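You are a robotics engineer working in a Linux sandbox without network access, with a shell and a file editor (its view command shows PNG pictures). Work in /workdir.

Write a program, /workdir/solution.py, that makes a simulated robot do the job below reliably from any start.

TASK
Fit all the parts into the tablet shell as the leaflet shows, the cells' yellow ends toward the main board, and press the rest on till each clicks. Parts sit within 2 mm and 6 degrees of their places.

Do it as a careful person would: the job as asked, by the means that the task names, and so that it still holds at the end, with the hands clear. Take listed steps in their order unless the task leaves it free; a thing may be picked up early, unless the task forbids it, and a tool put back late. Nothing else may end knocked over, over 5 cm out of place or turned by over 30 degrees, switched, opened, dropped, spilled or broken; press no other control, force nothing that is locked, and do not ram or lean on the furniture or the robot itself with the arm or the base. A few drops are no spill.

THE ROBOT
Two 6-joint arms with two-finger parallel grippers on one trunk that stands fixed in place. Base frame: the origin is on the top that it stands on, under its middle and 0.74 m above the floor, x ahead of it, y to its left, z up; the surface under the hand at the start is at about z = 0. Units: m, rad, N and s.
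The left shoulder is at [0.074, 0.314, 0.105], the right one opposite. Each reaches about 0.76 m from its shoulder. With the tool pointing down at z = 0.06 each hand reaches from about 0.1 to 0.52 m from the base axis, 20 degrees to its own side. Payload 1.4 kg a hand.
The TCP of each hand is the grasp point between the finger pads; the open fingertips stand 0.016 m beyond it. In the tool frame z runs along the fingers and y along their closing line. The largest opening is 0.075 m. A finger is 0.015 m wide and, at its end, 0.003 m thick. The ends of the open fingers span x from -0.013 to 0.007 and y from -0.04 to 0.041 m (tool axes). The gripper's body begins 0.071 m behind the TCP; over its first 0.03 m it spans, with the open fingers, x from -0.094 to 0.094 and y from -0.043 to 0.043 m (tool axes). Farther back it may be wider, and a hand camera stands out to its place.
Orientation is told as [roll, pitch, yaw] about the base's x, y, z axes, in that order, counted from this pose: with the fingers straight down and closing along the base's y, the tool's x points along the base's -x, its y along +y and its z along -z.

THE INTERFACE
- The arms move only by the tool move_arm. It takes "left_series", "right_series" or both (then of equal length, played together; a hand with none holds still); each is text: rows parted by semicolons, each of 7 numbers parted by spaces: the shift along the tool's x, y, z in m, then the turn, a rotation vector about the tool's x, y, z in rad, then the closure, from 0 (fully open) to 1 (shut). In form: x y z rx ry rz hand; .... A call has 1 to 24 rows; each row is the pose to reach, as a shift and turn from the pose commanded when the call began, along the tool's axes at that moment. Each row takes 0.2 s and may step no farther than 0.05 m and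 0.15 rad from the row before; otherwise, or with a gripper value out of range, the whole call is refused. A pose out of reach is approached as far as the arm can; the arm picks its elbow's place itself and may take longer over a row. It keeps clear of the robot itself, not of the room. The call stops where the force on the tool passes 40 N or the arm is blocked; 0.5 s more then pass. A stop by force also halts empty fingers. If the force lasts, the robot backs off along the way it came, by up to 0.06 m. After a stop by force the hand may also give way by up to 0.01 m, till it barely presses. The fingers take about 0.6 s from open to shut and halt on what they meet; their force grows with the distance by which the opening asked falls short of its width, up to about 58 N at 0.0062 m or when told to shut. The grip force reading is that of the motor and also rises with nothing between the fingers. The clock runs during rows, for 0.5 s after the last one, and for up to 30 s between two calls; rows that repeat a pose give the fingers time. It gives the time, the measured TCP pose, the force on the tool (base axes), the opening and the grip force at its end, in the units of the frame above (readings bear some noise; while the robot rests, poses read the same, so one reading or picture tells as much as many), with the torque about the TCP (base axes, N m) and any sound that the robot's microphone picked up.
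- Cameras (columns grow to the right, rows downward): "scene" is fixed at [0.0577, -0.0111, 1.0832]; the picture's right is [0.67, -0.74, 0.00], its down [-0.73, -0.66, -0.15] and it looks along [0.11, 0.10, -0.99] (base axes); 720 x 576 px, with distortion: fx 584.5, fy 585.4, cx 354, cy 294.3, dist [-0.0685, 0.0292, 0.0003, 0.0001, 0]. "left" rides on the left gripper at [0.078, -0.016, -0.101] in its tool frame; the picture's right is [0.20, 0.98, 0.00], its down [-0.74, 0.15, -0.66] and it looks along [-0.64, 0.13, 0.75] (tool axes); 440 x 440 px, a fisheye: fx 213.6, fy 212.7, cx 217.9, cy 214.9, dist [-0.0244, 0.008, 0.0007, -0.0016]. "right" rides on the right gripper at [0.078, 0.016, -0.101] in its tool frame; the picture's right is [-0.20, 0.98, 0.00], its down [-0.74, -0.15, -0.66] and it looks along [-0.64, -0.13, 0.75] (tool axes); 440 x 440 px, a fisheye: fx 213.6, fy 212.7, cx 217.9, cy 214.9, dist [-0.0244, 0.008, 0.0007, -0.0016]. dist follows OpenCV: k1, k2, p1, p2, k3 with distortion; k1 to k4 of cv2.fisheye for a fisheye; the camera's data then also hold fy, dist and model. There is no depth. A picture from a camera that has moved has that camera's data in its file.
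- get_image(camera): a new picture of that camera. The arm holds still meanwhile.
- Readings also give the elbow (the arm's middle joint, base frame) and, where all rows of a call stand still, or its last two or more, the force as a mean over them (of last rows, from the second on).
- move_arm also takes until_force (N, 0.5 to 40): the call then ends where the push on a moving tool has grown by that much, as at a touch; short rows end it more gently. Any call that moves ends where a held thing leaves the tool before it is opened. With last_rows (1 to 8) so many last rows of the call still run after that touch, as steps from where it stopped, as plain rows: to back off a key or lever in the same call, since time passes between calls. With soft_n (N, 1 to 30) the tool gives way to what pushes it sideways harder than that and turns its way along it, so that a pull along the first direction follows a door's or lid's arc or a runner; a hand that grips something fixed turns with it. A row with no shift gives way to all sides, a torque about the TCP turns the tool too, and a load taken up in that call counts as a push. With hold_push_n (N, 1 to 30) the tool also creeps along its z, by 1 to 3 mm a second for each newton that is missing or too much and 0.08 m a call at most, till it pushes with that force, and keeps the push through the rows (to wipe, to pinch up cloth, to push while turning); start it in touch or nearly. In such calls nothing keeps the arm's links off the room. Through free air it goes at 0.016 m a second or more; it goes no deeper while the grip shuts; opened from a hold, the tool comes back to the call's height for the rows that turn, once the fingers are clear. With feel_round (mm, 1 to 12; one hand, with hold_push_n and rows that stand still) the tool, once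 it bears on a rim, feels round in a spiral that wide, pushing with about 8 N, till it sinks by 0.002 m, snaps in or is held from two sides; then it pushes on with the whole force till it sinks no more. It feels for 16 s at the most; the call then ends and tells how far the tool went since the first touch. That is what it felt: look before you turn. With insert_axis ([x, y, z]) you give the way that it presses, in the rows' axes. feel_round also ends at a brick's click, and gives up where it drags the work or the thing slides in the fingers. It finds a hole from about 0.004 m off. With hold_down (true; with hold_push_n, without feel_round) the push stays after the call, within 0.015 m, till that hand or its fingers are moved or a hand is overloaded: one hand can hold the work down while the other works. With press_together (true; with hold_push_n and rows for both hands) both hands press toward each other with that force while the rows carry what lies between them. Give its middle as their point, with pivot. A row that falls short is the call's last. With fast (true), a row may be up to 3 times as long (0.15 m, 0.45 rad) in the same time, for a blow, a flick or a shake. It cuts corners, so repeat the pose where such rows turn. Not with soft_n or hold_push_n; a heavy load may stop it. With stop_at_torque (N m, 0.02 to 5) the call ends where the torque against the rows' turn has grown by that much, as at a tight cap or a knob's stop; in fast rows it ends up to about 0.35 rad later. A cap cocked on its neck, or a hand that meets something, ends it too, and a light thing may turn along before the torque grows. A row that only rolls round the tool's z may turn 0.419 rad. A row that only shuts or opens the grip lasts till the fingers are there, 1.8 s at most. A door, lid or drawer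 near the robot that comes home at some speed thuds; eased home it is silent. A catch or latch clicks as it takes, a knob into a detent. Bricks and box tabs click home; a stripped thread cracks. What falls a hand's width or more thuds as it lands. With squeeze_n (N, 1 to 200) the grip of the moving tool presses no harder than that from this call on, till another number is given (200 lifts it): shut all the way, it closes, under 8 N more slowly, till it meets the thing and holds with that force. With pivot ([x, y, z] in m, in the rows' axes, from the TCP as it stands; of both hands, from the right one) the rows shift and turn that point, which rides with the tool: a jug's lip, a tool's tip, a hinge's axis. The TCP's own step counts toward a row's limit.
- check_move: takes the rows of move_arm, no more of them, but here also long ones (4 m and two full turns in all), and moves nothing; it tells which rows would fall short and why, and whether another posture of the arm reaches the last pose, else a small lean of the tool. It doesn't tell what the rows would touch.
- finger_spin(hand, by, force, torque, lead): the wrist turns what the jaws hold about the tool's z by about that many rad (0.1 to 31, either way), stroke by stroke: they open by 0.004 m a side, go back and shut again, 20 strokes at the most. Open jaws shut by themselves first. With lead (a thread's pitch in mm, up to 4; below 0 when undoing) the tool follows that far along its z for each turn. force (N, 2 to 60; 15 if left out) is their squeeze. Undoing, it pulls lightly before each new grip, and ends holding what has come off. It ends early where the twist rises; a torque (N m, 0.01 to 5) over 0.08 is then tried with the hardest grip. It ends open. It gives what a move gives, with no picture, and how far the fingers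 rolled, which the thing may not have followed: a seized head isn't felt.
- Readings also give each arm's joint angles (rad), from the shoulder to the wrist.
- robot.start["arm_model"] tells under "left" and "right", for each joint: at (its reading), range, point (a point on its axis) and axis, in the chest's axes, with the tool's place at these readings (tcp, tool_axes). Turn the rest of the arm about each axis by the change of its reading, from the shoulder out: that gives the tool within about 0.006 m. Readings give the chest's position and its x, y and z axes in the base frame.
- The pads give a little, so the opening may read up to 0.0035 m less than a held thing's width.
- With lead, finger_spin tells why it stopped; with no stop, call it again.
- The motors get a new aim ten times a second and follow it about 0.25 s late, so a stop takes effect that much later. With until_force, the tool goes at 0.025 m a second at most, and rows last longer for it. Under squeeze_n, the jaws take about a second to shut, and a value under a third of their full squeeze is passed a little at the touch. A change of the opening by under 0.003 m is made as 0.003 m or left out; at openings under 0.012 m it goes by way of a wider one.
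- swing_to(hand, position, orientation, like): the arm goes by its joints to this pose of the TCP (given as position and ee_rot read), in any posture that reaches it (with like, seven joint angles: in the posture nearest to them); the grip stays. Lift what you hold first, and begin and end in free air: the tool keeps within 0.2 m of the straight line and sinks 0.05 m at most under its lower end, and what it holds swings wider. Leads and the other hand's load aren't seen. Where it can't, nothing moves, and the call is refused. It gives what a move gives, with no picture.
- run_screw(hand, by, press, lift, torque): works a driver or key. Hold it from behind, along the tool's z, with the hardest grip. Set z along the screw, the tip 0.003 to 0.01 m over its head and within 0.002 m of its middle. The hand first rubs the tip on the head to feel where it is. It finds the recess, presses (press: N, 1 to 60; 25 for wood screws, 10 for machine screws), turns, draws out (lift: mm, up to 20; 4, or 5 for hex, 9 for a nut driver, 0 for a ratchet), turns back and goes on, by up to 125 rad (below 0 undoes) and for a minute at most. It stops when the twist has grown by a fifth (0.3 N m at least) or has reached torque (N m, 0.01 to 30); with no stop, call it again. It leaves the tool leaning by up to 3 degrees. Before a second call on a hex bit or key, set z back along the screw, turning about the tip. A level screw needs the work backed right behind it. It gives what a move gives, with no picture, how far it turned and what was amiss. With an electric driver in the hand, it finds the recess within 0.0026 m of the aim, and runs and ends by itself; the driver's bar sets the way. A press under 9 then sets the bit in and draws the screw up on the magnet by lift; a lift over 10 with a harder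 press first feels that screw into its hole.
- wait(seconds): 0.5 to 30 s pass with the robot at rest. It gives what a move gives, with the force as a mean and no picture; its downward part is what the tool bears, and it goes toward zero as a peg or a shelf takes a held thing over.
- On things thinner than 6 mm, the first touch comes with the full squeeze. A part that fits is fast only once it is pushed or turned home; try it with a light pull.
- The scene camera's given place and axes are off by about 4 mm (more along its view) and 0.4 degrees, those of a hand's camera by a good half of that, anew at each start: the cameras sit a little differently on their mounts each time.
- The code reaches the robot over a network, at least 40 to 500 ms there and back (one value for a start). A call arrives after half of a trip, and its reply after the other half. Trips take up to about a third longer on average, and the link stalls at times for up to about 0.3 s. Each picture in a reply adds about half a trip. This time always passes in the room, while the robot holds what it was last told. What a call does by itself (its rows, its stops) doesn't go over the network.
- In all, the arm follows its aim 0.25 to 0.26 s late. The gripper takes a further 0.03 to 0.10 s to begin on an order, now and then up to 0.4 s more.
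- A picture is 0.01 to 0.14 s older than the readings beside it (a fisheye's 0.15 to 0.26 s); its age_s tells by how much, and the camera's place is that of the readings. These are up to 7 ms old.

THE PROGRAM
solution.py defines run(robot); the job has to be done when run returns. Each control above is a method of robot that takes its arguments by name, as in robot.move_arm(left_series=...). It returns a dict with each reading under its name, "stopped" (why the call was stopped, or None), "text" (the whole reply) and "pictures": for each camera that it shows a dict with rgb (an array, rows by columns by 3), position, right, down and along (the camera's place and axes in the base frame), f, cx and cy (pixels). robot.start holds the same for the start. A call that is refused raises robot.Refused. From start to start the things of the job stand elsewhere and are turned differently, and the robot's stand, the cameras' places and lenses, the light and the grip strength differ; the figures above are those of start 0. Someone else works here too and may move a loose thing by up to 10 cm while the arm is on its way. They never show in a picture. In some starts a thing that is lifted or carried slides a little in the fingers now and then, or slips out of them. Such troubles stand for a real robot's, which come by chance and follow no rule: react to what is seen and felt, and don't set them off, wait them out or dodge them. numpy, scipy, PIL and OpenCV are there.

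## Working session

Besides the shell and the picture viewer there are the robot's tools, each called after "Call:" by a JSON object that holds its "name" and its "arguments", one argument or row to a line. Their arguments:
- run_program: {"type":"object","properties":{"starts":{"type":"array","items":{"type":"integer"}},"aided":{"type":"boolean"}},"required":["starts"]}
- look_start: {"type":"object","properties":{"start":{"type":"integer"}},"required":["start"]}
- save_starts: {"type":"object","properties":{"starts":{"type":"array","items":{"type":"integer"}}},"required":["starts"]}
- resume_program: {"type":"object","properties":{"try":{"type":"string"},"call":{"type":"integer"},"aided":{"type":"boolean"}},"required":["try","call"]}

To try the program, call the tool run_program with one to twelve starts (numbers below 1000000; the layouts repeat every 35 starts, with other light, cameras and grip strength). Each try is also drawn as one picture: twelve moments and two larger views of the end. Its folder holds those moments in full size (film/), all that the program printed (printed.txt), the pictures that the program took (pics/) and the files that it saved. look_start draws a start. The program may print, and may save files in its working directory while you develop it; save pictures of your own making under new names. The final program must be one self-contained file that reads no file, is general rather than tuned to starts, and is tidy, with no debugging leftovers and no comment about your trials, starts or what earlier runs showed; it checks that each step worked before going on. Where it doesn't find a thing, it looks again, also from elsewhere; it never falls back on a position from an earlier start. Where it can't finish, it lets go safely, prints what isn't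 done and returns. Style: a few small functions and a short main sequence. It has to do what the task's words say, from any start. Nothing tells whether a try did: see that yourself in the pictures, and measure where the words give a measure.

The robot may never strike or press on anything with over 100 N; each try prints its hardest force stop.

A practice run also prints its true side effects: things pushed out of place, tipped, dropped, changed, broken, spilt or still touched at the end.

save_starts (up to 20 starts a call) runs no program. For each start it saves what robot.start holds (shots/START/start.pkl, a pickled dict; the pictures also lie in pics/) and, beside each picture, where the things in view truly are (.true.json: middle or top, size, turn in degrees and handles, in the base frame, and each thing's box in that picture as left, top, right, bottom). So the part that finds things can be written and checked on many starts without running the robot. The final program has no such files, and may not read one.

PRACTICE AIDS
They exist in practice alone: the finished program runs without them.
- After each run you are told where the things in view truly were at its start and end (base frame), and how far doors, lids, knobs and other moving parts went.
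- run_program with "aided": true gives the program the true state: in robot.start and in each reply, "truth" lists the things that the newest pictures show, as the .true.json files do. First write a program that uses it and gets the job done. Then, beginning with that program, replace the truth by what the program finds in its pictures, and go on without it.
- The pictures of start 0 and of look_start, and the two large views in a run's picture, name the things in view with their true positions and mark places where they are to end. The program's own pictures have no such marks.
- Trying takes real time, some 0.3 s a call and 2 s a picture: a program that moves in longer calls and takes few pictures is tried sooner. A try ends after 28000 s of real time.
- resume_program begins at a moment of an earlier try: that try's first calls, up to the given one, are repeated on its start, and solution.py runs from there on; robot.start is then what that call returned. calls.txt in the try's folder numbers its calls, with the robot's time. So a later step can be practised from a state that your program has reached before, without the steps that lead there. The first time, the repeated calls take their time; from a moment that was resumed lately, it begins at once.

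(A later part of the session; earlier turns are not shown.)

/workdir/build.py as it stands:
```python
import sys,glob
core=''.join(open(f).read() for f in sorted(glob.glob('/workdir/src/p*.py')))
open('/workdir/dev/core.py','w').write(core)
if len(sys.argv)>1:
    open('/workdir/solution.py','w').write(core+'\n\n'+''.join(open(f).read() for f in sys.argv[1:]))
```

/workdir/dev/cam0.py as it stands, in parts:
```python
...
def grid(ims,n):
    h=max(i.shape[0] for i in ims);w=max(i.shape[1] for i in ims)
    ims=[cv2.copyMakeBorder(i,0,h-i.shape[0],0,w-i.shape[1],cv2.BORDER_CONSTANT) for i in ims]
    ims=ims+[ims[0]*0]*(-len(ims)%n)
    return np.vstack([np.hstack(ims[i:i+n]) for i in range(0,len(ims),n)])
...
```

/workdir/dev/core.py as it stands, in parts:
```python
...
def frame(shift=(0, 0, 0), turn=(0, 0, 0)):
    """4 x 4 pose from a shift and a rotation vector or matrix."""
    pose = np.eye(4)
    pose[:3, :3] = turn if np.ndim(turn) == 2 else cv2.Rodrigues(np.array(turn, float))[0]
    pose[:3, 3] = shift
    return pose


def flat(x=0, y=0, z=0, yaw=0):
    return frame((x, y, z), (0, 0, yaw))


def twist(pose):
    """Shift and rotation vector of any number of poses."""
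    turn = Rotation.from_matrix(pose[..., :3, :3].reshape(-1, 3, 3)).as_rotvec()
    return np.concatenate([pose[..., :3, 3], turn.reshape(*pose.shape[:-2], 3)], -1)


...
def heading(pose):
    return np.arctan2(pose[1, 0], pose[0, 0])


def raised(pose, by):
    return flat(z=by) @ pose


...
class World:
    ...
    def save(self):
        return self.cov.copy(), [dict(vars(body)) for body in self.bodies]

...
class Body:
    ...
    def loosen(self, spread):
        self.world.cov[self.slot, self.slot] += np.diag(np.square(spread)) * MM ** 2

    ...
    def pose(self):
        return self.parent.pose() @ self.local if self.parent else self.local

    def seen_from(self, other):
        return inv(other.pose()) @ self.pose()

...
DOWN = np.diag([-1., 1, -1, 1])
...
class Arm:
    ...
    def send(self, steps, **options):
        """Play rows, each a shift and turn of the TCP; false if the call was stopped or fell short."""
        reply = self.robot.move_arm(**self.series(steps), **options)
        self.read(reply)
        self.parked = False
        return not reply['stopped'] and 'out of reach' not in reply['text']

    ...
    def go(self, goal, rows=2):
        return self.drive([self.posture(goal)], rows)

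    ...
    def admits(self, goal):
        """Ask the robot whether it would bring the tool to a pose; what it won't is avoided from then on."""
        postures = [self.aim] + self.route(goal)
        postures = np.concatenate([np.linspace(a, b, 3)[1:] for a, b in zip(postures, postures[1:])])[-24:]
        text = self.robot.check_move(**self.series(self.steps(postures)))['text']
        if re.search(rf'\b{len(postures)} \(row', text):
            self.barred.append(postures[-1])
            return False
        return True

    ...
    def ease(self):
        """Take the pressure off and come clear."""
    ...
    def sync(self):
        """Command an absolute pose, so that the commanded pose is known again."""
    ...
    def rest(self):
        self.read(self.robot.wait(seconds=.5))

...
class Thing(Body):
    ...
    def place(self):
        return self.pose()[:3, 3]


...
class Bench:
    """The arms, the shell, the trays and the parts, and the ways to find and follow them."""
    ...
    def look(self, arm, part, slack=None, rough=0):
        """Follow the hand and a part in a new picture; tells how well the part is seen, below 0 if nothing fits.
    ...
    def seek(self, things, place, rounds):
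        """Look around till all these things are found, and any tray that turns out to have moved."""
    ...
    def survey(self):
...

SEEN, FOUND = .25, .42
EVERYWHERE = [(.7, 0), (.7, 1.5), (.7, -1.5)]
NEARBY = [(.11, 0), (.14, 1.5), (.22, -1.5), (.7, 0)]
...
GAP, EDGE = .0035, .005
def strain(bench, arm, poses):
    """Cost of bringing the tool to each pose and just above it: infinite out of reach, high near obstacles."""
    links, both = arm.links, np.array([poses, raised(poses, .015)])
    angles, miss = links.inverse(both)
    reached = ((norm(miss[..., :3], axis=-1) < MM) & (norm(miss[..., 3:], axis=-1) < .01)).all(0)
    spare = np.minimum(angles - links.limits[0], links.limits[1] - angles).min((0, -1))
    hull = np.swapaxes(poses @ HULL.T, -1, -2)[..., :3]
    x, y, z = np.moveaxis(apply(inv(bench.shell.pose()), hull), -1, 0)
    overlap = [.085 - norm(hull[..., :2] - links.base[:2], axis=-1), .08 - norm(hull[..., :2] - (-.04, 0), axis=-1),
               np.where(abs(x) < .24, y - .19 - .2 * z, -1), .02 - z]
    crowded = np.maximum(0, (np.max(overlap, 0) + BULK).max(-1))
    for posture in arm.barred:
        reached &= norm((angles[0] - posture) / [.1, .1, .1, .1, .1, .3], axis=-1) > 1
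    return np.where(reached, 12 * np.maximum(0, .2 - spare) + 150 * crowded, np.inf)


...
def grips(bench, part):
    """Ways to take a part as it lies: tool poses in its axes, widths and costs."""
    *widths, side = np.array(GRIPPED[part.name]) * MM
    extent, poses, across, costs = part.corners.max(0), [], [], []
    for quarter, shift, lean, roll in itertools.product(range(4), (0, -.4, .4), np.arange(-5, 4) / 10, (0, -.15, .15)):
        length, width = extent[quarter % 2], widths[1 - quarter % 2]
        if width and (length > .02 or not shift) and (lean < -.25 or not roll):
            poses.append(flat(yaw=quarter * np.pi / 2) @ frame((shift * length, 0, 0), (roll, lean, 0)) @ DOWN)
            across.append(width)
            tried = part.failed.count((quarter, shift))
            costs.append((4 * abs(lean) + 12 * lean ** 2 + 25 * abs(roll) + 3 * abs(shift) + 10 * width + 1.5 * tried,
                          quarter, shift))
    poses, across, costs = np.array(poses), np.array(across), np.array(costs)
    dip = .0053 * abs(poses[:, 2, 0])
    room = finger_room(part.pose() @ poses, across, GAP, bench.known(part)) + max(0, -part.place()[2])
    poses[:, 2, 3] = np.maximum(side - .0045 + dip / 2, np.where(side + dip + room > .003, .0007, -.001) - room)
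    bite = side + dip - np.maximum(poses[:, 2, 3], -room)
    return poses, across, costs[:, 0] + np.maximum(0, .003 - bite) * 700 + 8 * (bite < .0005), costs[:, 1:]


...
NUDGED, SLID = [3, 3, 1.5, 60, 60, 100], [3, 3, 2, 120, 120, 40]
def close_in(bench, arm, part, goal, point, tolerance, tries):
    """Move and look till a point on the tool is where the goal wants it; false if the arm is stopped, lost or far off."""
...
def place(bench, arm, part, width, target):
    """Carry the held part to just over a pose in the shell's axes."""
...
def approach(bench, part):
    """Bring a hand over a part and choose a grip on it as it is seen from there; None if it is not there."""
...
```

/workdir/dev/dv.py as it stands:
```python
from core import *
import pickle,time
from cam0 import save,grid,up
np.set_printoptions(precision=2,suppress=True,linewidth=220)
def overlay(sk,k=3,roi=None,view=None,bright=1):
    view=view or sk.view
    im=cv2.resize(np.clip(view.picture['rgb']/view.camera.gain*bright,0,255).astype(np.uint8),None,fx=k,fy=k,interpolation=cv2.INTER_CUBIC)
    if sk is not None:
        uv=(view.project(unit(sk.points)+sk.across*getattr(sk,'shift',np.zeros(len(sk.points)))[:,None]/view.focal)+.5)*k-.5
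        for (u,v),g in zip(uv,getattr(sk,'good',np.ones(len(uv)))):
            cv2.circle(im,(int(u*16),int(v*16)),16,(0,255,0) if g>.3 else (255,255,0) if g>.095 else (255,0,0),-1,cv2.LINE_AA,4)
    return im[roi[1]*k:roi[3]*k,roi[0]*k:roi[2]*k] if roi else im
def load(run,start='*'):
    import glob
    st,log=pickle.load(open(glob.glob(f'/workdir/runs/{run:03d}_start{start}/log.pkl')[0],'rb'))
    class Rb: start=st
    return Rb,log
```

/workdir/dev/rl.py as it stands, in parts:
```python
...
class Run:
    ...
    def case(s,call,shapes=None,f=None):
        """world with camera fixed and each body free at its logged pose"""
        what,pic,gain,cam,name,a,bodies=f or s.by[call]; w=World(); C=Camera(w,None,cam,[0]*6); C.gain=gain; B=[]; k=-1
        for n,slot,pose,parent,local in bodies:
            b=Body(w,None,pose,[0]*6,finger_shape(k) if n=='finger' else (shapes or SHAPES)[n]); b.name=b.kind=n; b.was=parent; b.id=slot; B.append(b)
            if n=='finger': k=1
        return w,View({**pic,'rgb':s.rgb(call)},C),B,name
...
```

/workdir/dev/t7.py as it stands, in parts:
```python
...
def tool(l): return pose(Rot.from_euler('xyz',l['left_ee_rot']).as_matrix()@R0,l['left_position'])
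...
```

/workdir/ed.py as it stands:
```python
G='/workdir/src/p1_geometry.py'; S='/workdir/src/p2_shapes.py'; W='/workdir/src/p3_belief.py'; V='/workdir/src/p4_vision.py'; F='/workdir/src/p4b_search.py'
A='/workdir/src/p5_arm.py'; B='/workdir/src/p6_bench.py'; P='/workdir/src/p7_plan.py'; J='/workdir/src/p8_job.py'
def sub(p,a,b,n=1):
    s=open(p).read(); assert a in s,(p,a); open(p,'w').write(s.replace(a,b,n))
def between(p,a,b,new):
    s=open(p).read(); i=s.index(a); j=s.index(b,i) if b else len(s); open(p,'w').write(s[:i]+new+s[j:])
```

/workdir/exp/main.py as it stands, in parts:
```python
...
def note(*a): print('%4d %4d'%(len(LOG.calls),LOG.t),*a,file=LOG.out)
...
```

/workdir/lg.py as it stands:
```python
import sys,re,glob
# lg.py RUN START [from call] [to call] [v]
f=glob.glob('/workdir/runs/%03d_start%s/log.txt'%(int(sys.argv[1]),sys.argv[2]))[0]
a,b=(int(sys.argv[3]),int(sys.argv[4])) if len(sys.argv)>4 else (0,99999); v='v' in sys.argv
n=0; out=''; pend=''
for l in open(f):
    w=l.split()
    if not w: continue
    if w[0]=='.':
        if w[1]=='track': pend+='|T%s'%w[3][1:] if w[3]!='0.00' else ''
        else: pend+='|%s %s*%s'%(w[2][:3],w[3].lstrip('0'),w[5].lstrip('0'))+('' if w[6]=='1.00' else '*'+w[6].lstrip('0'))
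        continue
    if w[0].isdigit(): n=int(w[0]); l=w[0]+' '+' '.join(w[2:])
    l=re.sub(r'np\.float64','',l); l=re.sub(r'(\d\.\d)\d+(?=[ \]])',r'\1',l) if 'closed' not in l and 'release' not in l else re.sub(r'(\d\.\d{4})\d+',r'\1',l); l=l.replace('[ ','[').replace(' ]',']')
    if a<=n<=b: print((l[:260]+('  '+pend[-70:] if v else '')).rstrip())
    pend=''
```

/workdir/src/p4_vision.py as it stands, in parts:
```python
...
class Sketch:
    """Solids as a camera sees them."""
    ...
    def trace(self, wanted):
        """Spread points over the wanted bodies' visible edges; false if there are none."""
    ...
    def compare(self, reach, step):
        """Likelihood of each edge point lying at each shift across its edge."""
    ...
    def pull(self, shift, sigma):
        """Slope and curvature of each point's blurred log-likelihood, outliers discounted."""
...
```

View /workdir/v/a.png

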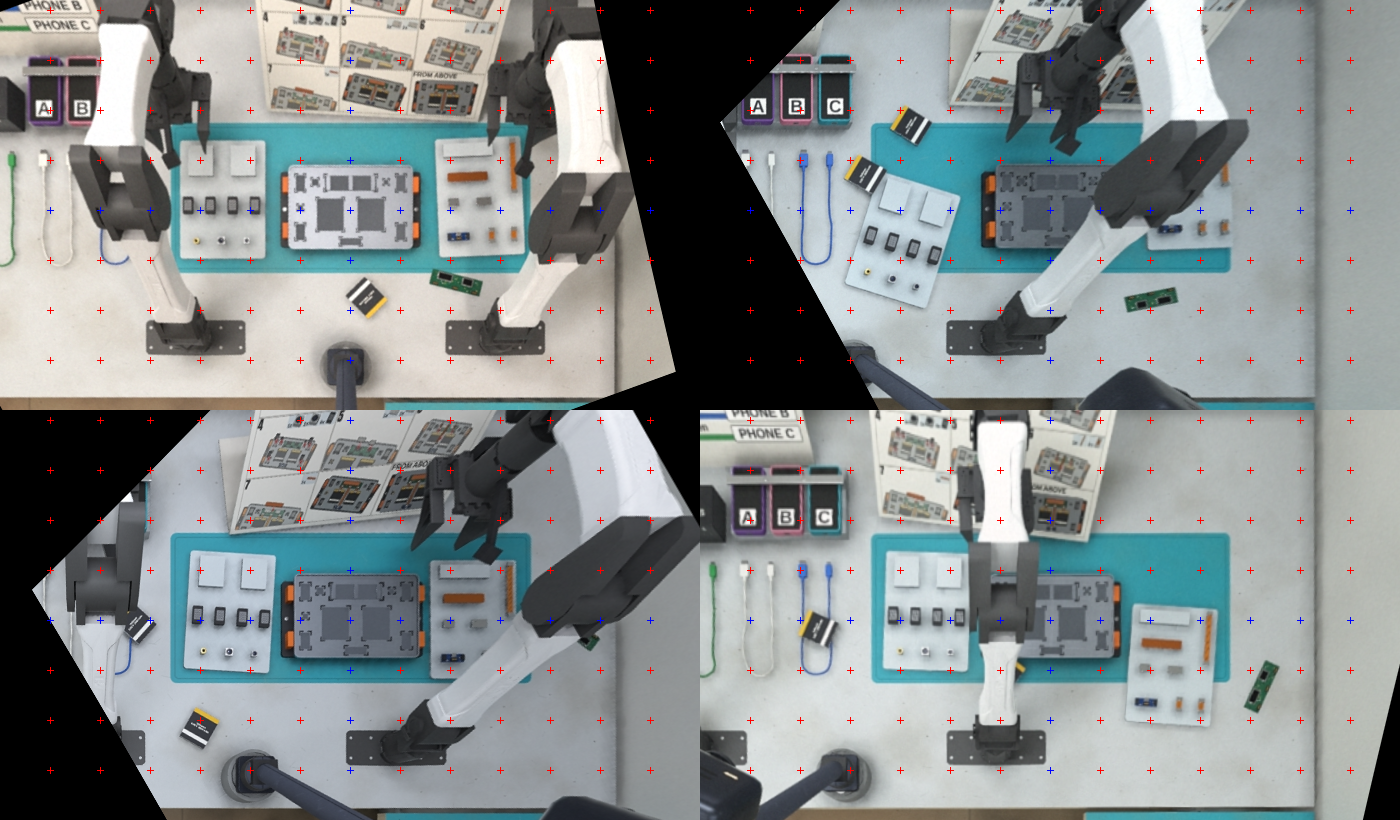

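```bash
cd /workdir
python3 - <<'E'
from ed import *
between(P,'    overlap = [','    crowded','''    overlap = [.085 - norm(hull[..., :2] - links.base[:2], axis=-1), .08 - norm(hull[..., :2] - (-.04, 0), axis=-1),
               np.minimum(y - .18 - .25 * z, .26 - abs(x - .04)), np.minimum(y - .16 - .6 * z, -.4 - x), 3 * (x - .475) - .11 * 0, .02 - z]
''')
sub(P,"3 * (x - .475) - .11 * 0, .02 - z]","x - .5, .02 - z]")
sub(A,"        postures = np.concatenate([np.linspace(a, b, 3)[1:] for a, b in zip(postures, postures[1:])])[-24:]\n",
"        postures = np.concatenate([np.linspace(a, b, 2 + int(abs(b - a).max() / .5))[1:] for a, b in zip(postures, postures[1:])])[-24:]\n")
sub(B,"SEEN, FOUND = .25, .42","SEEN, FOUND = .25, .5")
E
cat > exp/grips.py <<'E'
def job(robot):
    global SQUEEZE
    bench=Bench(robot); bench.survey(); part=[p for p in bench.parts if p.name=='board'][0]
    for rep in range(5):
        for mode in 'ABCDEF':
            way=approach(bench,part)
            if not way: note('lost'); part.found=False; bench.seek([part],part.place(),NEARBY); continue
            arm,grip,width=way[:3]; grip=flat(0,0,-.0006,round(heading(grip@DOWN)/np.pi)*np.pi)@DOWN
            SQUEEZE=dict(C=8,D=45).get(mode,18)
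            above=lambda h:lambda: raised(part.pose()@grip,h)
            arm.grip(width+2*GAP+.001)
            close_in(bench,arm,part,above(.011),lambda:np.eye(4),[1.3,1.3,3,40,40,40],4)
            close_in(bench,arm,part,above(0),lambda:np.eye(4),[2,1.5,2,60,60,40],1)
            if mode=='B': arm.go(above(-.003)())
            z0=arm.tool.pose()[2,3]; rel=twist(DOWN@part.seen_from(arm.tool))*1e3
            if mode=='E': arm.send(np.zeros((3,6)),hold_push_n=8); arm.opening=0; arm.send(np.zeros((6,6)),hold_push_n=8,squeeze_n=SQUEEZE)
            elif mode=='F': arm.grip(width-.002)
            else: arm.grip(0)
            z1=arm.tool.pose()[2,3]; w=arm.width; f=arm.force
            bench.look(arm,part); rel2=twist(DOWN@part.seen_from(arm.tool))*1e3
            if mode=='E': arm.ease(); ok=True
            else: ok=arm.go(raised(arm.tool.pose(),.035),4)
            robot.wait(seconds=4); arm.rest()
            b=[t for t in robot.calls[-1][2].get('truth',[]) if t['name']=='main board']
            held=arm.width>width-.0035
            note('TRIAL',mode,held,'dz %.1f w %.1f'%((z1-z0)*1e3,w*1e3),f,rel[2:5],rel2[2:5])
            if held: arm.go(above(.002)(),4)
            arm.grip(width+.01); arm.go(above(.03)()); part.loosen(NUDGED)
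E
python3 build.py exp/main.py exp/grips.py
```

```text
(no output)
```

Call:
{"name": "run_program", "arguments": {
  "starts": [71,106]
}}

```text
start 71: the program ran to its end; ended at 627 s after 582 calls; force stops 0; side effects: none; picture: runs/018_start71/film.png
truly, at the start (base frame, m): battery cell middle [0.285, 0.42, 0.006], turned -137.0 degrees; battery cell middle [0.139, -0.042, 0.002], turned 135.0 degrees; main board middle [0.17, -0.222, 0.002], turned -104.0 degrees; short ribbon middle [0.262, -0.29, 0.013], turned -88.0 degrees; short ribbon middle [0.264, -0.334, 0.013], turned -88.0 degrees; speaker box middle [0.32, 0.311, 0.015], turned -90.0 degrees; speaker box middle [0.32, 0.267, 0.015], turned -90.0 degrees; speaker box middle [0.32, 0.223, 0.015], turned -90.0 degrees; speaker box middle [0.32, 0.179, 0.015], turned -90.0 degrees; large camera middle [0.25, 0.245, 0.015], turned -90.0 degrees; small camera middle [0.25, 0.195, 0.015], turned -90.0 degrees; vibration motor middle [0.25, 0.295, 0.014], turned -90.0 degrees; charging board middle [0.259, -0.224, 0.014], turned 92.0 degrees; long ribbon middle [0.399, -0.332, 0.013], turned -88.0 degrees; long shield can middle [0.329, -0.274, 0.013], turned -88.0 degrees; short shield can middle [0.327, -0.214, 0.013], turned -88.0 degrees
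truly, at the end (base frame, m): battery cell middle [0.285, 0.42, 0.006], turned -137.0 degrees; battery cell middle [0.139, -0.042, 0.002], turned 135.0 degrees; main board middle [0.175, -0.269, 0.002], turned -101.0 degrees; short ribbon middle [0.262, -0.29, 0.013], turned -88.0 degrees; short ribbon middle [0.264, -0.334, 0.013], turned -88.0 degrees; speaker box middle [0.32, 0.311, 0.015], turned -90.0 degrees; speaker box middle [0.32, 0.267, 0.015], turned -90.0 degrees; speaker box middle [0.32, 0.223, 0.015], turned -90.0 degrees; speaker box middle [0.32, 0.179, 0.015], turned -90.0 degrees; large camera middle [0.25, 0.245, 0.015], turned -90.0 degrees; small camera middle [0.25, 0.195, 0.015], turned -90.0 degrees; vibration motor middle [0.25, 0.295, 0.014], turned -90.0 degrees; charging board middle [0.259, -0.224, 0.014], turned 92.0 degrees; long ribbon middle [0.399, -0.332, 0.013], turned -88.0 degrees; long shield can middle [0.329, -0.274, 0.013], turned -88.0 degrees; short shield can middle [0.327, -0.214, 0.013], turned -88.0 degrees

start 106: the program ran to its end; ended at 650 s after 580 calls; force stops 0; side effects: none; picture: runs/018_start106/film.png
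truly, at the start (base frame, m): battery cell middle [0.285, 0.42, 0.006], turned -137.0 degrees; battery cell middle [0.139, -0.042, 0.002], turned 135.0 degrees; main board middle [0.17, -0.222, 0.002], turned -104.0 degrees; short ribbon middle [0.262, -0.29, 0.013], turned -88.0 degrees; short ribbon middle [0.264, -0.334, 0.013], turned -88.0 degrees; speaker box middle [0.32, 0.311, 0.015], turned -90.0 degrees; speaker box middle [0.32, 0.267, 0.015], turned -90.0 degrees; speaker box middle [0.32, 0.223, 0.015], turned -90.0 degrees; speaker box middle [0.32, 0.179, 0.015], turned -90.0 degrees; large camera middle [0.25, 0.245, 0.015], turned -90.0 degrees; small camera middle [0.25, 0.195, 0.015], turned -90.0 degrees; vibration motor middle [0.25, 0.295, 0.014], turned -90.0 degrees; charging board middle [0.259, -0.224, 0.014], turned 92.0 degrees; long ribbon middle [0.399, -0.332, 0.013], turned -88.0 degrees; long shield can middle [0.329, -0.274, 0.013], turned -88.0 degrees; short shield can middle [0.327, -0.214, 0.013], turned -88.0 degrees
truly, at the end (base frame, m): battery cell middle [0.285, 0.42, 0.006], turned -137.0 degrees; battery cell middle [0.139, -0.042, 0.002], turned 135.0 degrees; main board middle [0.167, -0.173, 0.002], turned -99.0 degrees; short ribbon middle [0.262, -0.29, 0.013], turned -88.0 degrees; short ribbon middle [0.264, -0.334, 0.013], turned -88.0 degrees; speaker box middle [0.32, 0.311, 0.015], turned -90.0 degrees; speaker box middle [0.32, 0.267, 0.015], turned -90.0 degrees; speaker box middle [0.32, 0.223, 0.015], turned -90.0 degrees; speaker box middle [0.32, 0.179, 0.015], turned -90.0 degrees; large camera middle [0.25, 0.245, 0.015], turned -90.0 degrees; small camera middle [0.25, 0.195, 0.015], turned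 -90.0 degrees; vibration motor middle [0.25, 0.295, 0.014], turned -90.0 degrees; charging board middle [0.259, -0.224, 0.014], turned 92.0 degrees; long ribbon middle [0.399, -0.332, 0.013], turned -88.0 degrees; long shield can middle [0.329, -0.274, 0.013], turned -88.0 degrees; short shield can middle [0.327, -0.214, 0.013], turned -88.0 degrees
```

```bash
cd /workdir; for s in 71 106; do python3 lg.py 18 $s | grep TRIAL | sed 's/TRIAL //' | sort -k2,2 -s | cut -c1-110; echo; done
```

```text
34 A False dz -0.0 w 31.4 [-0.7 -0.2 4.7] [-0.9 -4.5 1.6] [-0.6 -7.0 8.6]
150 A False dz -0.2 w 31.4 [0.2 0. 3.9] [-0.5 2.2 -4.6] [-0.1 4.1 -13.9]
265 A False dz -0.1 w 31.4 [0. 0.1 3.5] [-0.5 -5.0 -3.2] [0.3 1.0 -9.4]
373 A False dz -0.1 w 31.4 [-0.3 0.5 3.] [-0.7 1.5 0.9] [-0.0 -3.5 -8.2]
488 A False dz -0.0 w 31.4 [-0.9 0.2 5.] [-0.5 -6.1 -1.5] [-0.8 14.7 -6.8]
52 B False dz -0.2 w 31.4 [0.5 1.2 9.4] [-0.8 -4.8 7.7] [-0.2 0.5 -12.6]
168 B False dz -0.2 w 31.4 [0.8 0. 7.] [-0.7 5.1 3.7] [-0.3 10.3 -6.8]
283 B False dz -0.0 w 31.4 [-0.2 -0.1 8.8] [-0.5 -2.2 -1.1] [-0.8 21.7 -2.7]
393 B False dz -0.1 w 31.4 [0.2 0. 6.9] [-0.4 -2.6 1.3] [0.2 2.3 -7.2]
506 B False dz -0.2 w 31.4 [0. 0.1 8.5] [-0.3 -3.8 1.7] [0.1 2.6 -11.1]
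70 C True dz -0.1 w 31.4 [0.3 -0.3 5.1] [-0.9 -0.1 3.9] [-0.4 -4.4 -5.6]
187 C False dz -0.2 w 31.4 [0.2 2.2 3.6] [-0.8 -1.0 1.3] [0.0 3.3 10.7]
300 C False dz -0.1 w 31.4 [0.7 1.1 1.3] [-0.6 3.8 1.3] [-0.2 0.2 -9.6]
410 C False dz -0.3 w 31.4 [0.6 0.7 4.6] [-0.3 9.4 4.2] [0.2 -7.9 -11.0]
523 C False dz -0.2 w 31.4 [-0.3 0.5 4.4] [-0.5 1.7 1.2] [-0.0 1.1 -12.0]
93 D False dz 0.0 w 30.7 [-0.3 -0.5 4.2] [-0.8 7.7 -6.3] [-0.0 4.8 -13.9]
204 D False dz -0.1 w 30.7 [-0.2 -0.6 5.9] [-0.7 -3.2 0.8] [0.1 -7.0 -11.9]
317 D False dz -0.1 w 30.7 [-0.5 1.1 4.2] [-0.7 0.3 -2.6] [0.0 -3.6 -13.0]
427 D False dz -0.2 w 30.7 [0.4 -0.1 3.5] [-0.3 -1.7 -0.7] [0.0 6.4 -9.2]
540 D False dz -0.3 w 30.7 [-0.3 0.6 3.5] [-0.3 -1.0 8.4] [-0.2 1.4 -10.3]
115 E False dz -0.2 w 31.4 [0.8 0.9 9.7] [-0.5 -0.6 4.5] [-0.2 12.3 1.9]
228 E False dz -0.7 w 31.4 [0.2 1.1 8.7] [-0.3 -2.3 2.0] [0.0 5.1 -3.4]
337 E True dz -0.3 w 31.4 [-1.3 1. 9.6] [-0.5 4.0 -4.5] [1. -15.0 -15.6]
449 E False dz -0.5 w 31.4 [0.1 0.8 8.8] [-0.6 2.0 -2.6] [0.4 -1.1 -14.6]
562 E False dz -0.2 w 31.4 [-0.2 0.7 9.] [-0.4 0.3 -2.6] [-0.8 19.5 -9.0]
132 F True dz 0.0 w 31.4 [0.1 0.1 3.7] [-0.5 -2.6 0.5] [-0.1 4.3 -2.7]
247 F True dz -0.2 w 31.4 [0.1 -0.3 3.6] [-0.7 -1.1 -14.1] [0.4 4.1 -5.0]
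355 F True dz -0.2 w 31.4 [-0.4 -0.5 3.] [-0.6 -6.0 5.8] [0.0 -1.8 -8.0]
470 F True dz -0.3 w 31.4 [-1.1 -0.2 4.3] [-0.6 0.0 -2.6] [0.2 -4.7 -14.5]
579 F True dz -0.2 w 31.4 [0.2 1.3 5.4] [-0.7 -0.3 5.7] [0.3 3.9 17.0]

37 A False dz 0.1 w 0.0 [-0.4 0.8 4.1] [-2.3 -2.5 13.6] [-2.3 -0.2 32.7]
135 A True dz 0.1 w 31.2 [-0.7 0.1 3.1] [0.0 -1.2 1.1] [0.0 -0.2 3.2]
251 A True dz 0.1 w 31.2 [-0.8 0.1 3.7] [0.1 -9.4 2.1] [0.2 -8.0 -0.0]
366 A True dz -0.1 w 31.2 [-1. -1.3 3.1] [0.1 2.4 1.2] [0.3 -0.2 -3.8]
481 A True dz 0.0 w 31.2 [0.8 0.4 2.5] [0.2 -0.5 -0.9] [0.1 3.3 2.1]
153 B True dz 0.1 w 31.2 [-0.6 0.5 6.5] [0.1 7.5 2.0] [-0.0 11.0 4.2]
271 B True dz -0.1 w 31.2 [-0.9 0.5 7.5] [0.0 2.2 1.3] [0.2 3.6 4.3]
386 B True dz 0.0 w 31.2 [0. -0.8 8.2] [0.2 -0.2 -4.6] [0.3 -5.0 -0.4]
503 B True dz -0.0 w 31.2 [0.3 0.5 6.3] [0.1 -0.5 -1.8] [0.2 0.1 1.2]
59 C True dz -0.0 w 31.5 [1.3 0.8 2.9] [-0.2 -0.6 -3.0] [-0.3 -3.1 -3.5]
172 C True dz 0.0 w 31.5 [-0.8 0.1 2.5] [0.0 1.2 0.3] [0.2 -2.5 -0.9]
290 C True dz 0.1 w 31.2 [0.2 -0.1 3.] [0.2 0.7 2.1] [0.3 -1.1 2.1]
403 C True dz -0.2 w 31.5 [0.2 -0.4 2.1] [0.1 -5.9 -5.1] [0.3 2.7 0.6]
522 C True dz 0.2 w 31.2 [-1.1 -1. 3.7] [0.1 0.8 -1.9] [0.1 -4.3 1.]
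78 D True dz 0.0 w 30.8 [0.3 -0.2 2.9] [-0.1 1.9 -1.6] [0.1 -6.4 -0.8]
193 D True dz 0.0 w 30.8 [1.1 0.1 3.6] [0.1 -1.7 -1.1] [-0.0 2.3 -1.1]
310 D False dz 0.0 w 30.8 [-0.2 0.4 3.2] [0.1 6.3 4.1] [0.4 10.8 3.7]
422 D True dz 0.1 w 30.8 [-1.1 -0.5 2.1] [0.1 0.1 -2.0] [0.4 -1.1 -1.]
539 D True dz 0.1 w 30.8 [-0.1 -0.9 2.6] [0.1 0.6 3.6] [0.1 4.6 -0.8]
97 E True dz -0.2 w 31.2 [1.2 0.8 8.9] [-0.1 2.7 1.6] [-0.1 4.6 7.7]
212 E True dz -0.2 w 31.2 [0.3 -0.3 7.8] [0.0 10.5 -2.1] [-0.0 9.9 0.3]
332 E True dz -0.3 w 31.2 [0.5 1.4 9.1] [0.2 -8.2 3.0] [0.0 11.2 2.4]
443 E True dz -0.2 w 31.2 [0. 0. 8.5] [0.2 -1.8 -1.7] [0.4 0.4 0.8]
560 E True dz -0.2 w 31.2 [-0.4 1.6 9.2] [0.2 4.5 -3.2] [0.0 -3.8 3.7]
118 F True dz 0.0 w 31.2 [-0.8 -0.1 2.6] [-0.0 -1.6 1.6] [-0.0 3.7 0.7]
232 F True dz -0.0 w 31.2 [-0.5 0.2 3.] [0.0 0.2 6.5] [0.2 3.7 2.]
349 F True dz 0.2 w 31.2 [0.6 0.6 1.8] [0.2 5.8 2.6] [0.3 4. -1.6]
462 F True dz -0.4 w 31.5 [-0.3 -0.9 2.8] [-0.1 -6.5 0.4] [0.3 -2.4 2.3]
577 F True dz 0.1 w 31.2 [0. -0.1 1.9] [0.0 10.4 -7.4] [-0.2 16.7 1.6]
```

```bash
cd /workdir; python3 - <<'E'
from ed import *
f='/workdir/exp/grips.py'
sub(f,"for mode in 'ABCDEF'","for mode in 'FGHIJK'"); sub(f,"range(5)","range(4)")
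sub(f,"np.pi)*np.pi)@DOWN","np.pi)*np.pi)@frame(turn=(dict(J=.025,K=-.025).get(mode,0),0,0))@DOWN")
sub(f,"            elif mode=='F': arm.grip(width-.002)\n","            elif mode in 'FHI': arm.grip(width-dict(F=.002,H=.0013,I=.0035)[mode])\n            elif mode=='G': arm.grip(width-.002); arm.grip(0)\n")
sub(f,"held=arm.width>width-.0035","held=arm.width>width-.0035 and robot.calls[-1][2][arm.side+'_grasp_force']>2")
sub(f,"f=arm.force","f=robot.calls[-1][2][arm.side+'_grasp_force']")
E
python3 build.py exp/main.py exp/grips.py
```

```text
(no output)
```

Call:
{"name": "run_program", "arguments": {
  "starts": [71],
  "aided": true
}}

```text
start 71: the program ran to its end; ended at 489 s after 442 calls; force stops 1, the hardest at 40 N; side effects: none; picture: runs/019_start71/film.png
truly, at the start (base frame, m): battery cell middle [0.285, 0.42, 0.006], turned -137.0 degrees; battery cell middle [0.139, -0.042, 0.002], turned 135.0 degrees; main board middle [0.17, -0.222, 0.002], turned -104.0 degrees; short ribbon middle [0.262, -0.29, 0.013], turned -88.0 degrees; short ribbon middle [0.264, -0.334, 0.013], turned -88.0 degrees; speaker box middle [0.32, 0.311, 0.015], turned -90.0 degrees; speaker box middle [0.32, 0.267, 0.015], turned -90.0 degrees; speaker box middle [0.32, 0.223, 0.015], turned -90.0 degrees; speaker box middle [0.32, 0.179, 0.015], turned -90.0 degrees; large camera middle [0.25, 0.245, 0.015], turned -90.0 degrees; small camera middle [0.25, 0.195, 0.015], turned -90.0 degrees; vibration motor middle [0.25, 0.295, 0.014], turned -90.0 degrees; charging board middle [0.259, -0.224, 0.014], turned 92.0 degrees; long ribbon middle [0.399, -0.332, 0.013], turned -88.0 degrees; long shield can middle [0.329, -0.274,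 0.013], turned -88.0 degrees; short shield can middle [0.327, -0.214, 0.013], turned -88.0 degrees
truly, at the end (base frame, m): battery cell middle [0.285, 0.42, 0.006], turned -137.0 degrees; battery cell middle [0.139, -0.042, 0.002], turned 135.0 degrees; main board middle [0.192, -0.257, 0.002], turned -97.0 degrees; short ribbon middle [0.262, -0.29, 0.013], turned -88.0 degrees; short ribbon middle [0.264, -0.334, 0.013], turned -88.0 degrees; speaker box middle [0.32, 0.311, 0.015], turned -90.0 degrees; speaker box middle [0.32, 0.267, 0.015], turned -90.0 degrees; speaker box middle [0.32, 0.223, 0.015], turned -90.0 degrees; speaker box middle [0.32, 0.179, 0.015], turned -90.0 degrees; large camera middle [0.25, 0.245, 0.015], turned -90.0 degrees; small camera middle [0.25, 0.195, 0.015], turned -90.0 degrees; vibration motor middle [0.25, 0.295, 0.014], turned -90.0 degrees; charging board middle [0.259, -0.224, 0.014], turned 92.0 degrees; long ribbon middle [0.399, -0.332, 0.013], turned -88.0 degrees; long shield can middle [0.329, -0.274, 0.013], turned -88.0 degrees; short shield can middle [0.327, -0.214, 0.013], turned -88.0 degrees
```

```bash
cd /workdir; python3 lg.py 19 71 | grep TRIAL | sed 's/TRIAL //' | sort -k2,2 -s | cut -c1-110; python3 lg.py 19 71 | grep -B3 -A2 "stops so far\|stopped in.*force" | cut -c1-200 | head; cd dev; rm -f ../v/a.png; python3 - <<'E'
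from rl import *
R=Run(18,71); ims=[]
for c in sorted(R.by):
    if 25<=c<=31 or 122<=c<=129: print(c,R.calls[c-2][0],R.calls[c-2][2]['right_grip_width'],end='; ')
cs=[c for c in sorted(R.by) if R.calls[c-2][2].get('right_grip_width',1)<.033][:1]
c=cs[0]; prev=max(k for k in R.by if k<c)
for k in (prev,c):
    w,v,B,name=R.case(k); T=[b for b in B if b.name=='board']
    sk=Sketch(v,B); sk.trace(T+[b for b in B if b.name=='finger']); sk.compare(2,.25); sk.pull(np.zeros(len(sk.points)),.5)
    ims.append(overlay(None,6,(160,160,270,245),v,1.5))
save('a',grid(ims,2))
E
```

```text
32 F False dz -0.3 w 31.4 10.6 [-0.9 -14.1 8.0] [-0.8 -10.0 6.]
135 F False dz -0.2 w 31.4 8.6 [-0.7 -3.8 3.1] [-0.3 -2.8 6.4]
243 F False dz -0.2 w 31.4 10.1 [-0.6 4.5 -8.0] [-0.5 10.4 -2.5]
346 F False dz -0.2 w 31.4 12.9 [-0.3 2.0 -1.5] [0.1 1.5 -5.5]
50 G False dz -0.3 w 31.4 14.8 [-1.1 6.7 -1.8] [-0.2 2.2 -11.9]
152 G True dz -0.0 w 31.4 14.9 [-0.6 -1.2 9.7] [-0.4 -1.1 4.9]
261 G False dz -0.4 w 31.4 15.1 [-0.5 0.5 4.8] [-0.1 1.1 -3.5]
364 G False dz -0.2 w 31.4 14.7 [-0.4 -1.4 -0.4] [-0.1 0.2 -5.4]
66 H True dz -0.2 w 31.7 5.3 [-0.8 -1.0 -0.6] [-0.9 6.7 -6.1]
170 H False dz 0.0 w 31.4 7.1 [-0.6 -9.0 5.] [-0.4 8.5 -4.4]
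278 H False dz -0.2 w 31.7 5.5 [-0.4 0.5 1.2] [-0.5 5.0 -0.4]
384 H False dz -0.1 w 30.7 51.8 [-0.4 -1.1 0.4] [-0.4 3.2 -8.9]
84 I False dz -0.1 w 31.4 15.5 [-0.7 -8.2 7.7] [-0.4 5.6 -9.8]
190 I False dz 0.3 w 28.4 0.6 [-1.1 -10.4 -12.5] [-1.7 -1.0 -15.9]
295 I False dz 0.1 w 31.4 15.0 [-0.5 1.7 -1.1] [-0.1 -0.4 -5.9]
404 I True dz -0.0 w 31.4 15.0 [-0.3 -1.4 -3.2] [-0.3 4.2 -4.2]
101 J False dz -0.1 w 31.4 15.1 [-1.0 -2.5 37.0] [-1.7 15.0 -28.7]
209 J False dz -0.3 w 31.4 14.7 [-1.1 -11.2 -39.8] [-1.8 0.0 -34.1]
312 J False dz -0.2 w 31.4 15.1 [-1.0 4.7 -38.7] [-1.8 15.1 -21.9]
422 J False dz -0.2 w 31.4 15.0 [-0.4 1.2 -40.4] [-0.8 5.5 -32.5]
118 K False dz -0.2 w 31.4 15.4 [-1.1 -5.8 -29.0] [0.0 -0.1 21.2]
226 K False dz -0.4 w 31.4 14.7 [-1.1 -0.5 -40.0] [-0.2 0.0 -21.1]
329 K False dz 0.0 w 31.0 15.5 [-0.9 4.3 41.8] [-0.4 5.5 24.8]
440 K False dz 0.6 w 5.0 19.0 [-0.8 -4.2 37.4] [-1.9 8.4 31.2]
348 plan 5.6 right [-0.0 0. -0. 0. 0. 3.1] ((2.0), (0.4)) [0. 48. 19.3]
355 miss [-0.7 0.8 0.0 0.1 -0.9 -3.5] 0.81
357 miss [0.8 0.1 -1.0 0.3 0.9 -2.2] 0.71
361 ! move_arm ['stopped in row 3 (right hand): the force on the tool passed its limit at 40 N (the readings are from after the stop); the commanded pose is now the measured one']
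364 TRIAL G False dz -0.2 w 31.4 14.7 [-0.4 -1.4 -0.4] [-0.1 0.2 -5.4]
366 plan 5.9 right [-0.0 0. -0. 0. 0. 3.1] ((2.0), (0.4)) [0. 48. 19.3]
26 move_arm 0.0399; 28 move_arm 0.0399; 30 move_arm 0.0314; 124 move_arm 0.0399; 126 move_arm 0.0399; 128 move_arm 0.0314; 
```

View /workdir/v/a.png

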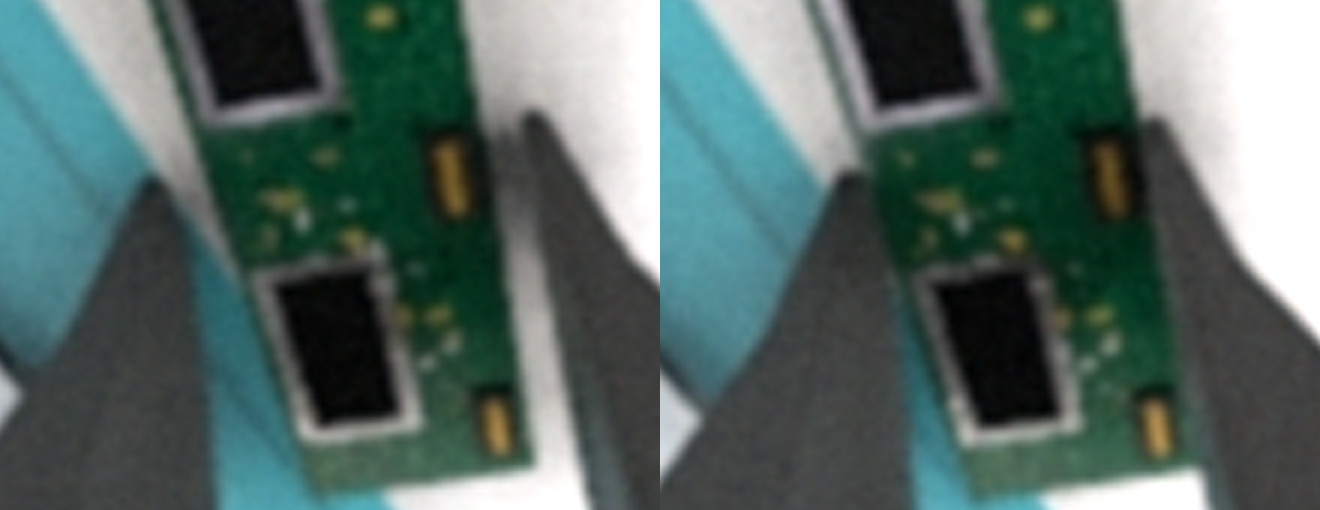

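```bash
cd /workdir; cat > exp/grips.py <<'E'
def job(robot):
    global SQUEEZE
    bench=Bench(robot); bench.survey(); part=[p for p in bench.parts if p.name=='board'][0]
    def true():
        b=[t for t in robot.calls[-1][2].get('truth',[]) if t['name']=='main board']
        return b and (b[0]['centre'],b[0]['tilt'])
    home=part.pose()@flat(0,-.02)
    for rep in range(3):
        for mode in 'TLMPSWQ':
            way=approach(bench,part)
            if not way: note('lost'); part.found=False; bench.seek([part],part.place(),NEARBY); continue
            arm,grip,width=way[:3]; lean=dict(L=.3,M=-.3,Q=-.55).get(mode,0)
            grip=flat(0,0,-.0006+.0053*abs(lean),round(heading(grip@DOWN)/np.pi)*np.pi)@frame(turn=(0,lean,0))@DOWN
            SQUEEZE=dict(W=4,P=45).get(mode,18)
            above=lambda h:lambda: raised(part.pose()@grip,h)
            arm.grip(width+2*GAP+.001)
            close_in(bench,arm,part,above(.011),lambda:np.eye(4),[1.3,1.3,3,40,40,40],2)
            close_in(bench,arm,part,above(0),lambda:np.eye(4),[2,1.5,2,60,60,40],1)
            if mode in 'LMQ': arm.go(above(-.002)())
            if mode=='P': arm.send(np.zeros((8,6)),hold_push_n=22); arm.opening=0; arm.send(np.zeros((6,6)),hold_push_n=22,squeeze_n=SQUEEZE)
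            else: arm.grip(0)
            w=arm.width; f=arm.force
            if mode=='P': arm.ease()
            elif mode=='T':
                for k in range(10):
                    arm.send([[0,0,-.002,0,0,0]]*2); note('   step',arm.reading[2,3]*1e3,arm.width,arm.force,true())
                    if arm.width<.02: break
                arm.sync()
            else: arm.go(raised(arm.tool.pose(),.025),24 if mode=='S' else 4)
            robot.wait(seconds=3); arm.rest()
            held=arm.width>width-.0035
            note('TRIAL',mode,held,'w %.1f'%(w*1e3),f,true())
            if held: arm.go(above(.002)(),4)
            arm.grip(width+.01); arm.go(above(.03)()); part.loosen(NUDGED)
E
python3 build.py exp/main.py exp/grips.py
```

```text
(no output)
```

Call:
{"name": "run_program", "arguments": {
  "starts": [71],
  "aided": true
}}

```text
start 71: the program ran to its end; ended at 78 s after 102 calls; force stops 0; side effects: none; picture: runs/020_start71/film.png
truly, at the start (base frame, m): battery cell middle [0.285, 0.42, 0.006], turned -137.0 degrees; battery cell middle [0.139, -0.042, 0.002], turned 135.0 degrees; main board middle [0.17, -0.222, 0.002], turned -104.0 degrees; short ribbon middle [0.262, -0.29, 0.013], turned -88.0 degrees; short ribbon middle [0.264, -0.334, 0.013], turned -88.0 degrees; speaker box middle [0.32, 0.311, 0.015], turned -90.0 degrees; speaker box middle [0.32, 0.267, 0.015], turned -90.0 degrees; speaker box middle [0.32, 0.223, 0.015], turned -90.0 degrees; speaker box middle [0.32, 0.179, 0.015], turned -90.0 degrees; large camera middle [0.25, 0.245, 0.015], turned -90.0 degrees; small camera middle [0.25, 0.195, 0.015], turned -90.0 degrees; vibration motor middle [0.25, 0.295, 0.014], turned -90.0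 degrees; charging board middle [0.259, -0.224, 0.014], turned 92.0 degrees; long ribbon middle [0.399, -0.332, 0.013], turned -88.0 degrees; long shield can middle [0.329, -0.274, 0.013], turned -88.0 degrees; short shield can middle [0.327, -0.214, 0.013], turned -88.0 degrees
truly, at the end (base frame, m): battery cell middle [0.285, 0.42, 0.006], turned -137.0 degrees; battery cell middle [0.139, -0.042, 0.002], turned 135.0 degrees; main board middle [0.136, -0.308, 0.002], turned -104.0 degrees; short ribbon middle [0.262, -0.29, 0.013], turned -88.0 degrees; short ribbon middle [0.264, -0.334, 0.013], turned -88.0 degrees; speaker box middle [0.32, 0.311, 0.015], turned -90.0 degrees; speaker box middle [0.32, 0.267, 0.015], turned -90.0 degrees; speaker box middle [0.32, 0.223, 0.015], turned -90.0 degrees; speaker box middle [0.32, 0.179, 0.015], turned -90.0 degrees; large camera middle [0.25, 0.245, 0.015], turned -90.0 degrees; small camera middle [0.25, 0.195, 0.015], turned -90.0 degrees; vibration motor middle [0.25, 0.295, 0.014], turned -90.0 degrees; charging board middle [0.259, -0.224, 0.014], turned 92.0 degrees; long ribbon middle [0.399, -0.332, 0.013], turned -88.0 degrees; long shield can middle [0.329, -0.274, 0.013], turned -88.0 degrees; short shield can middle [0.327, -0.214, 0.013], turned -88.0 degrees
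```

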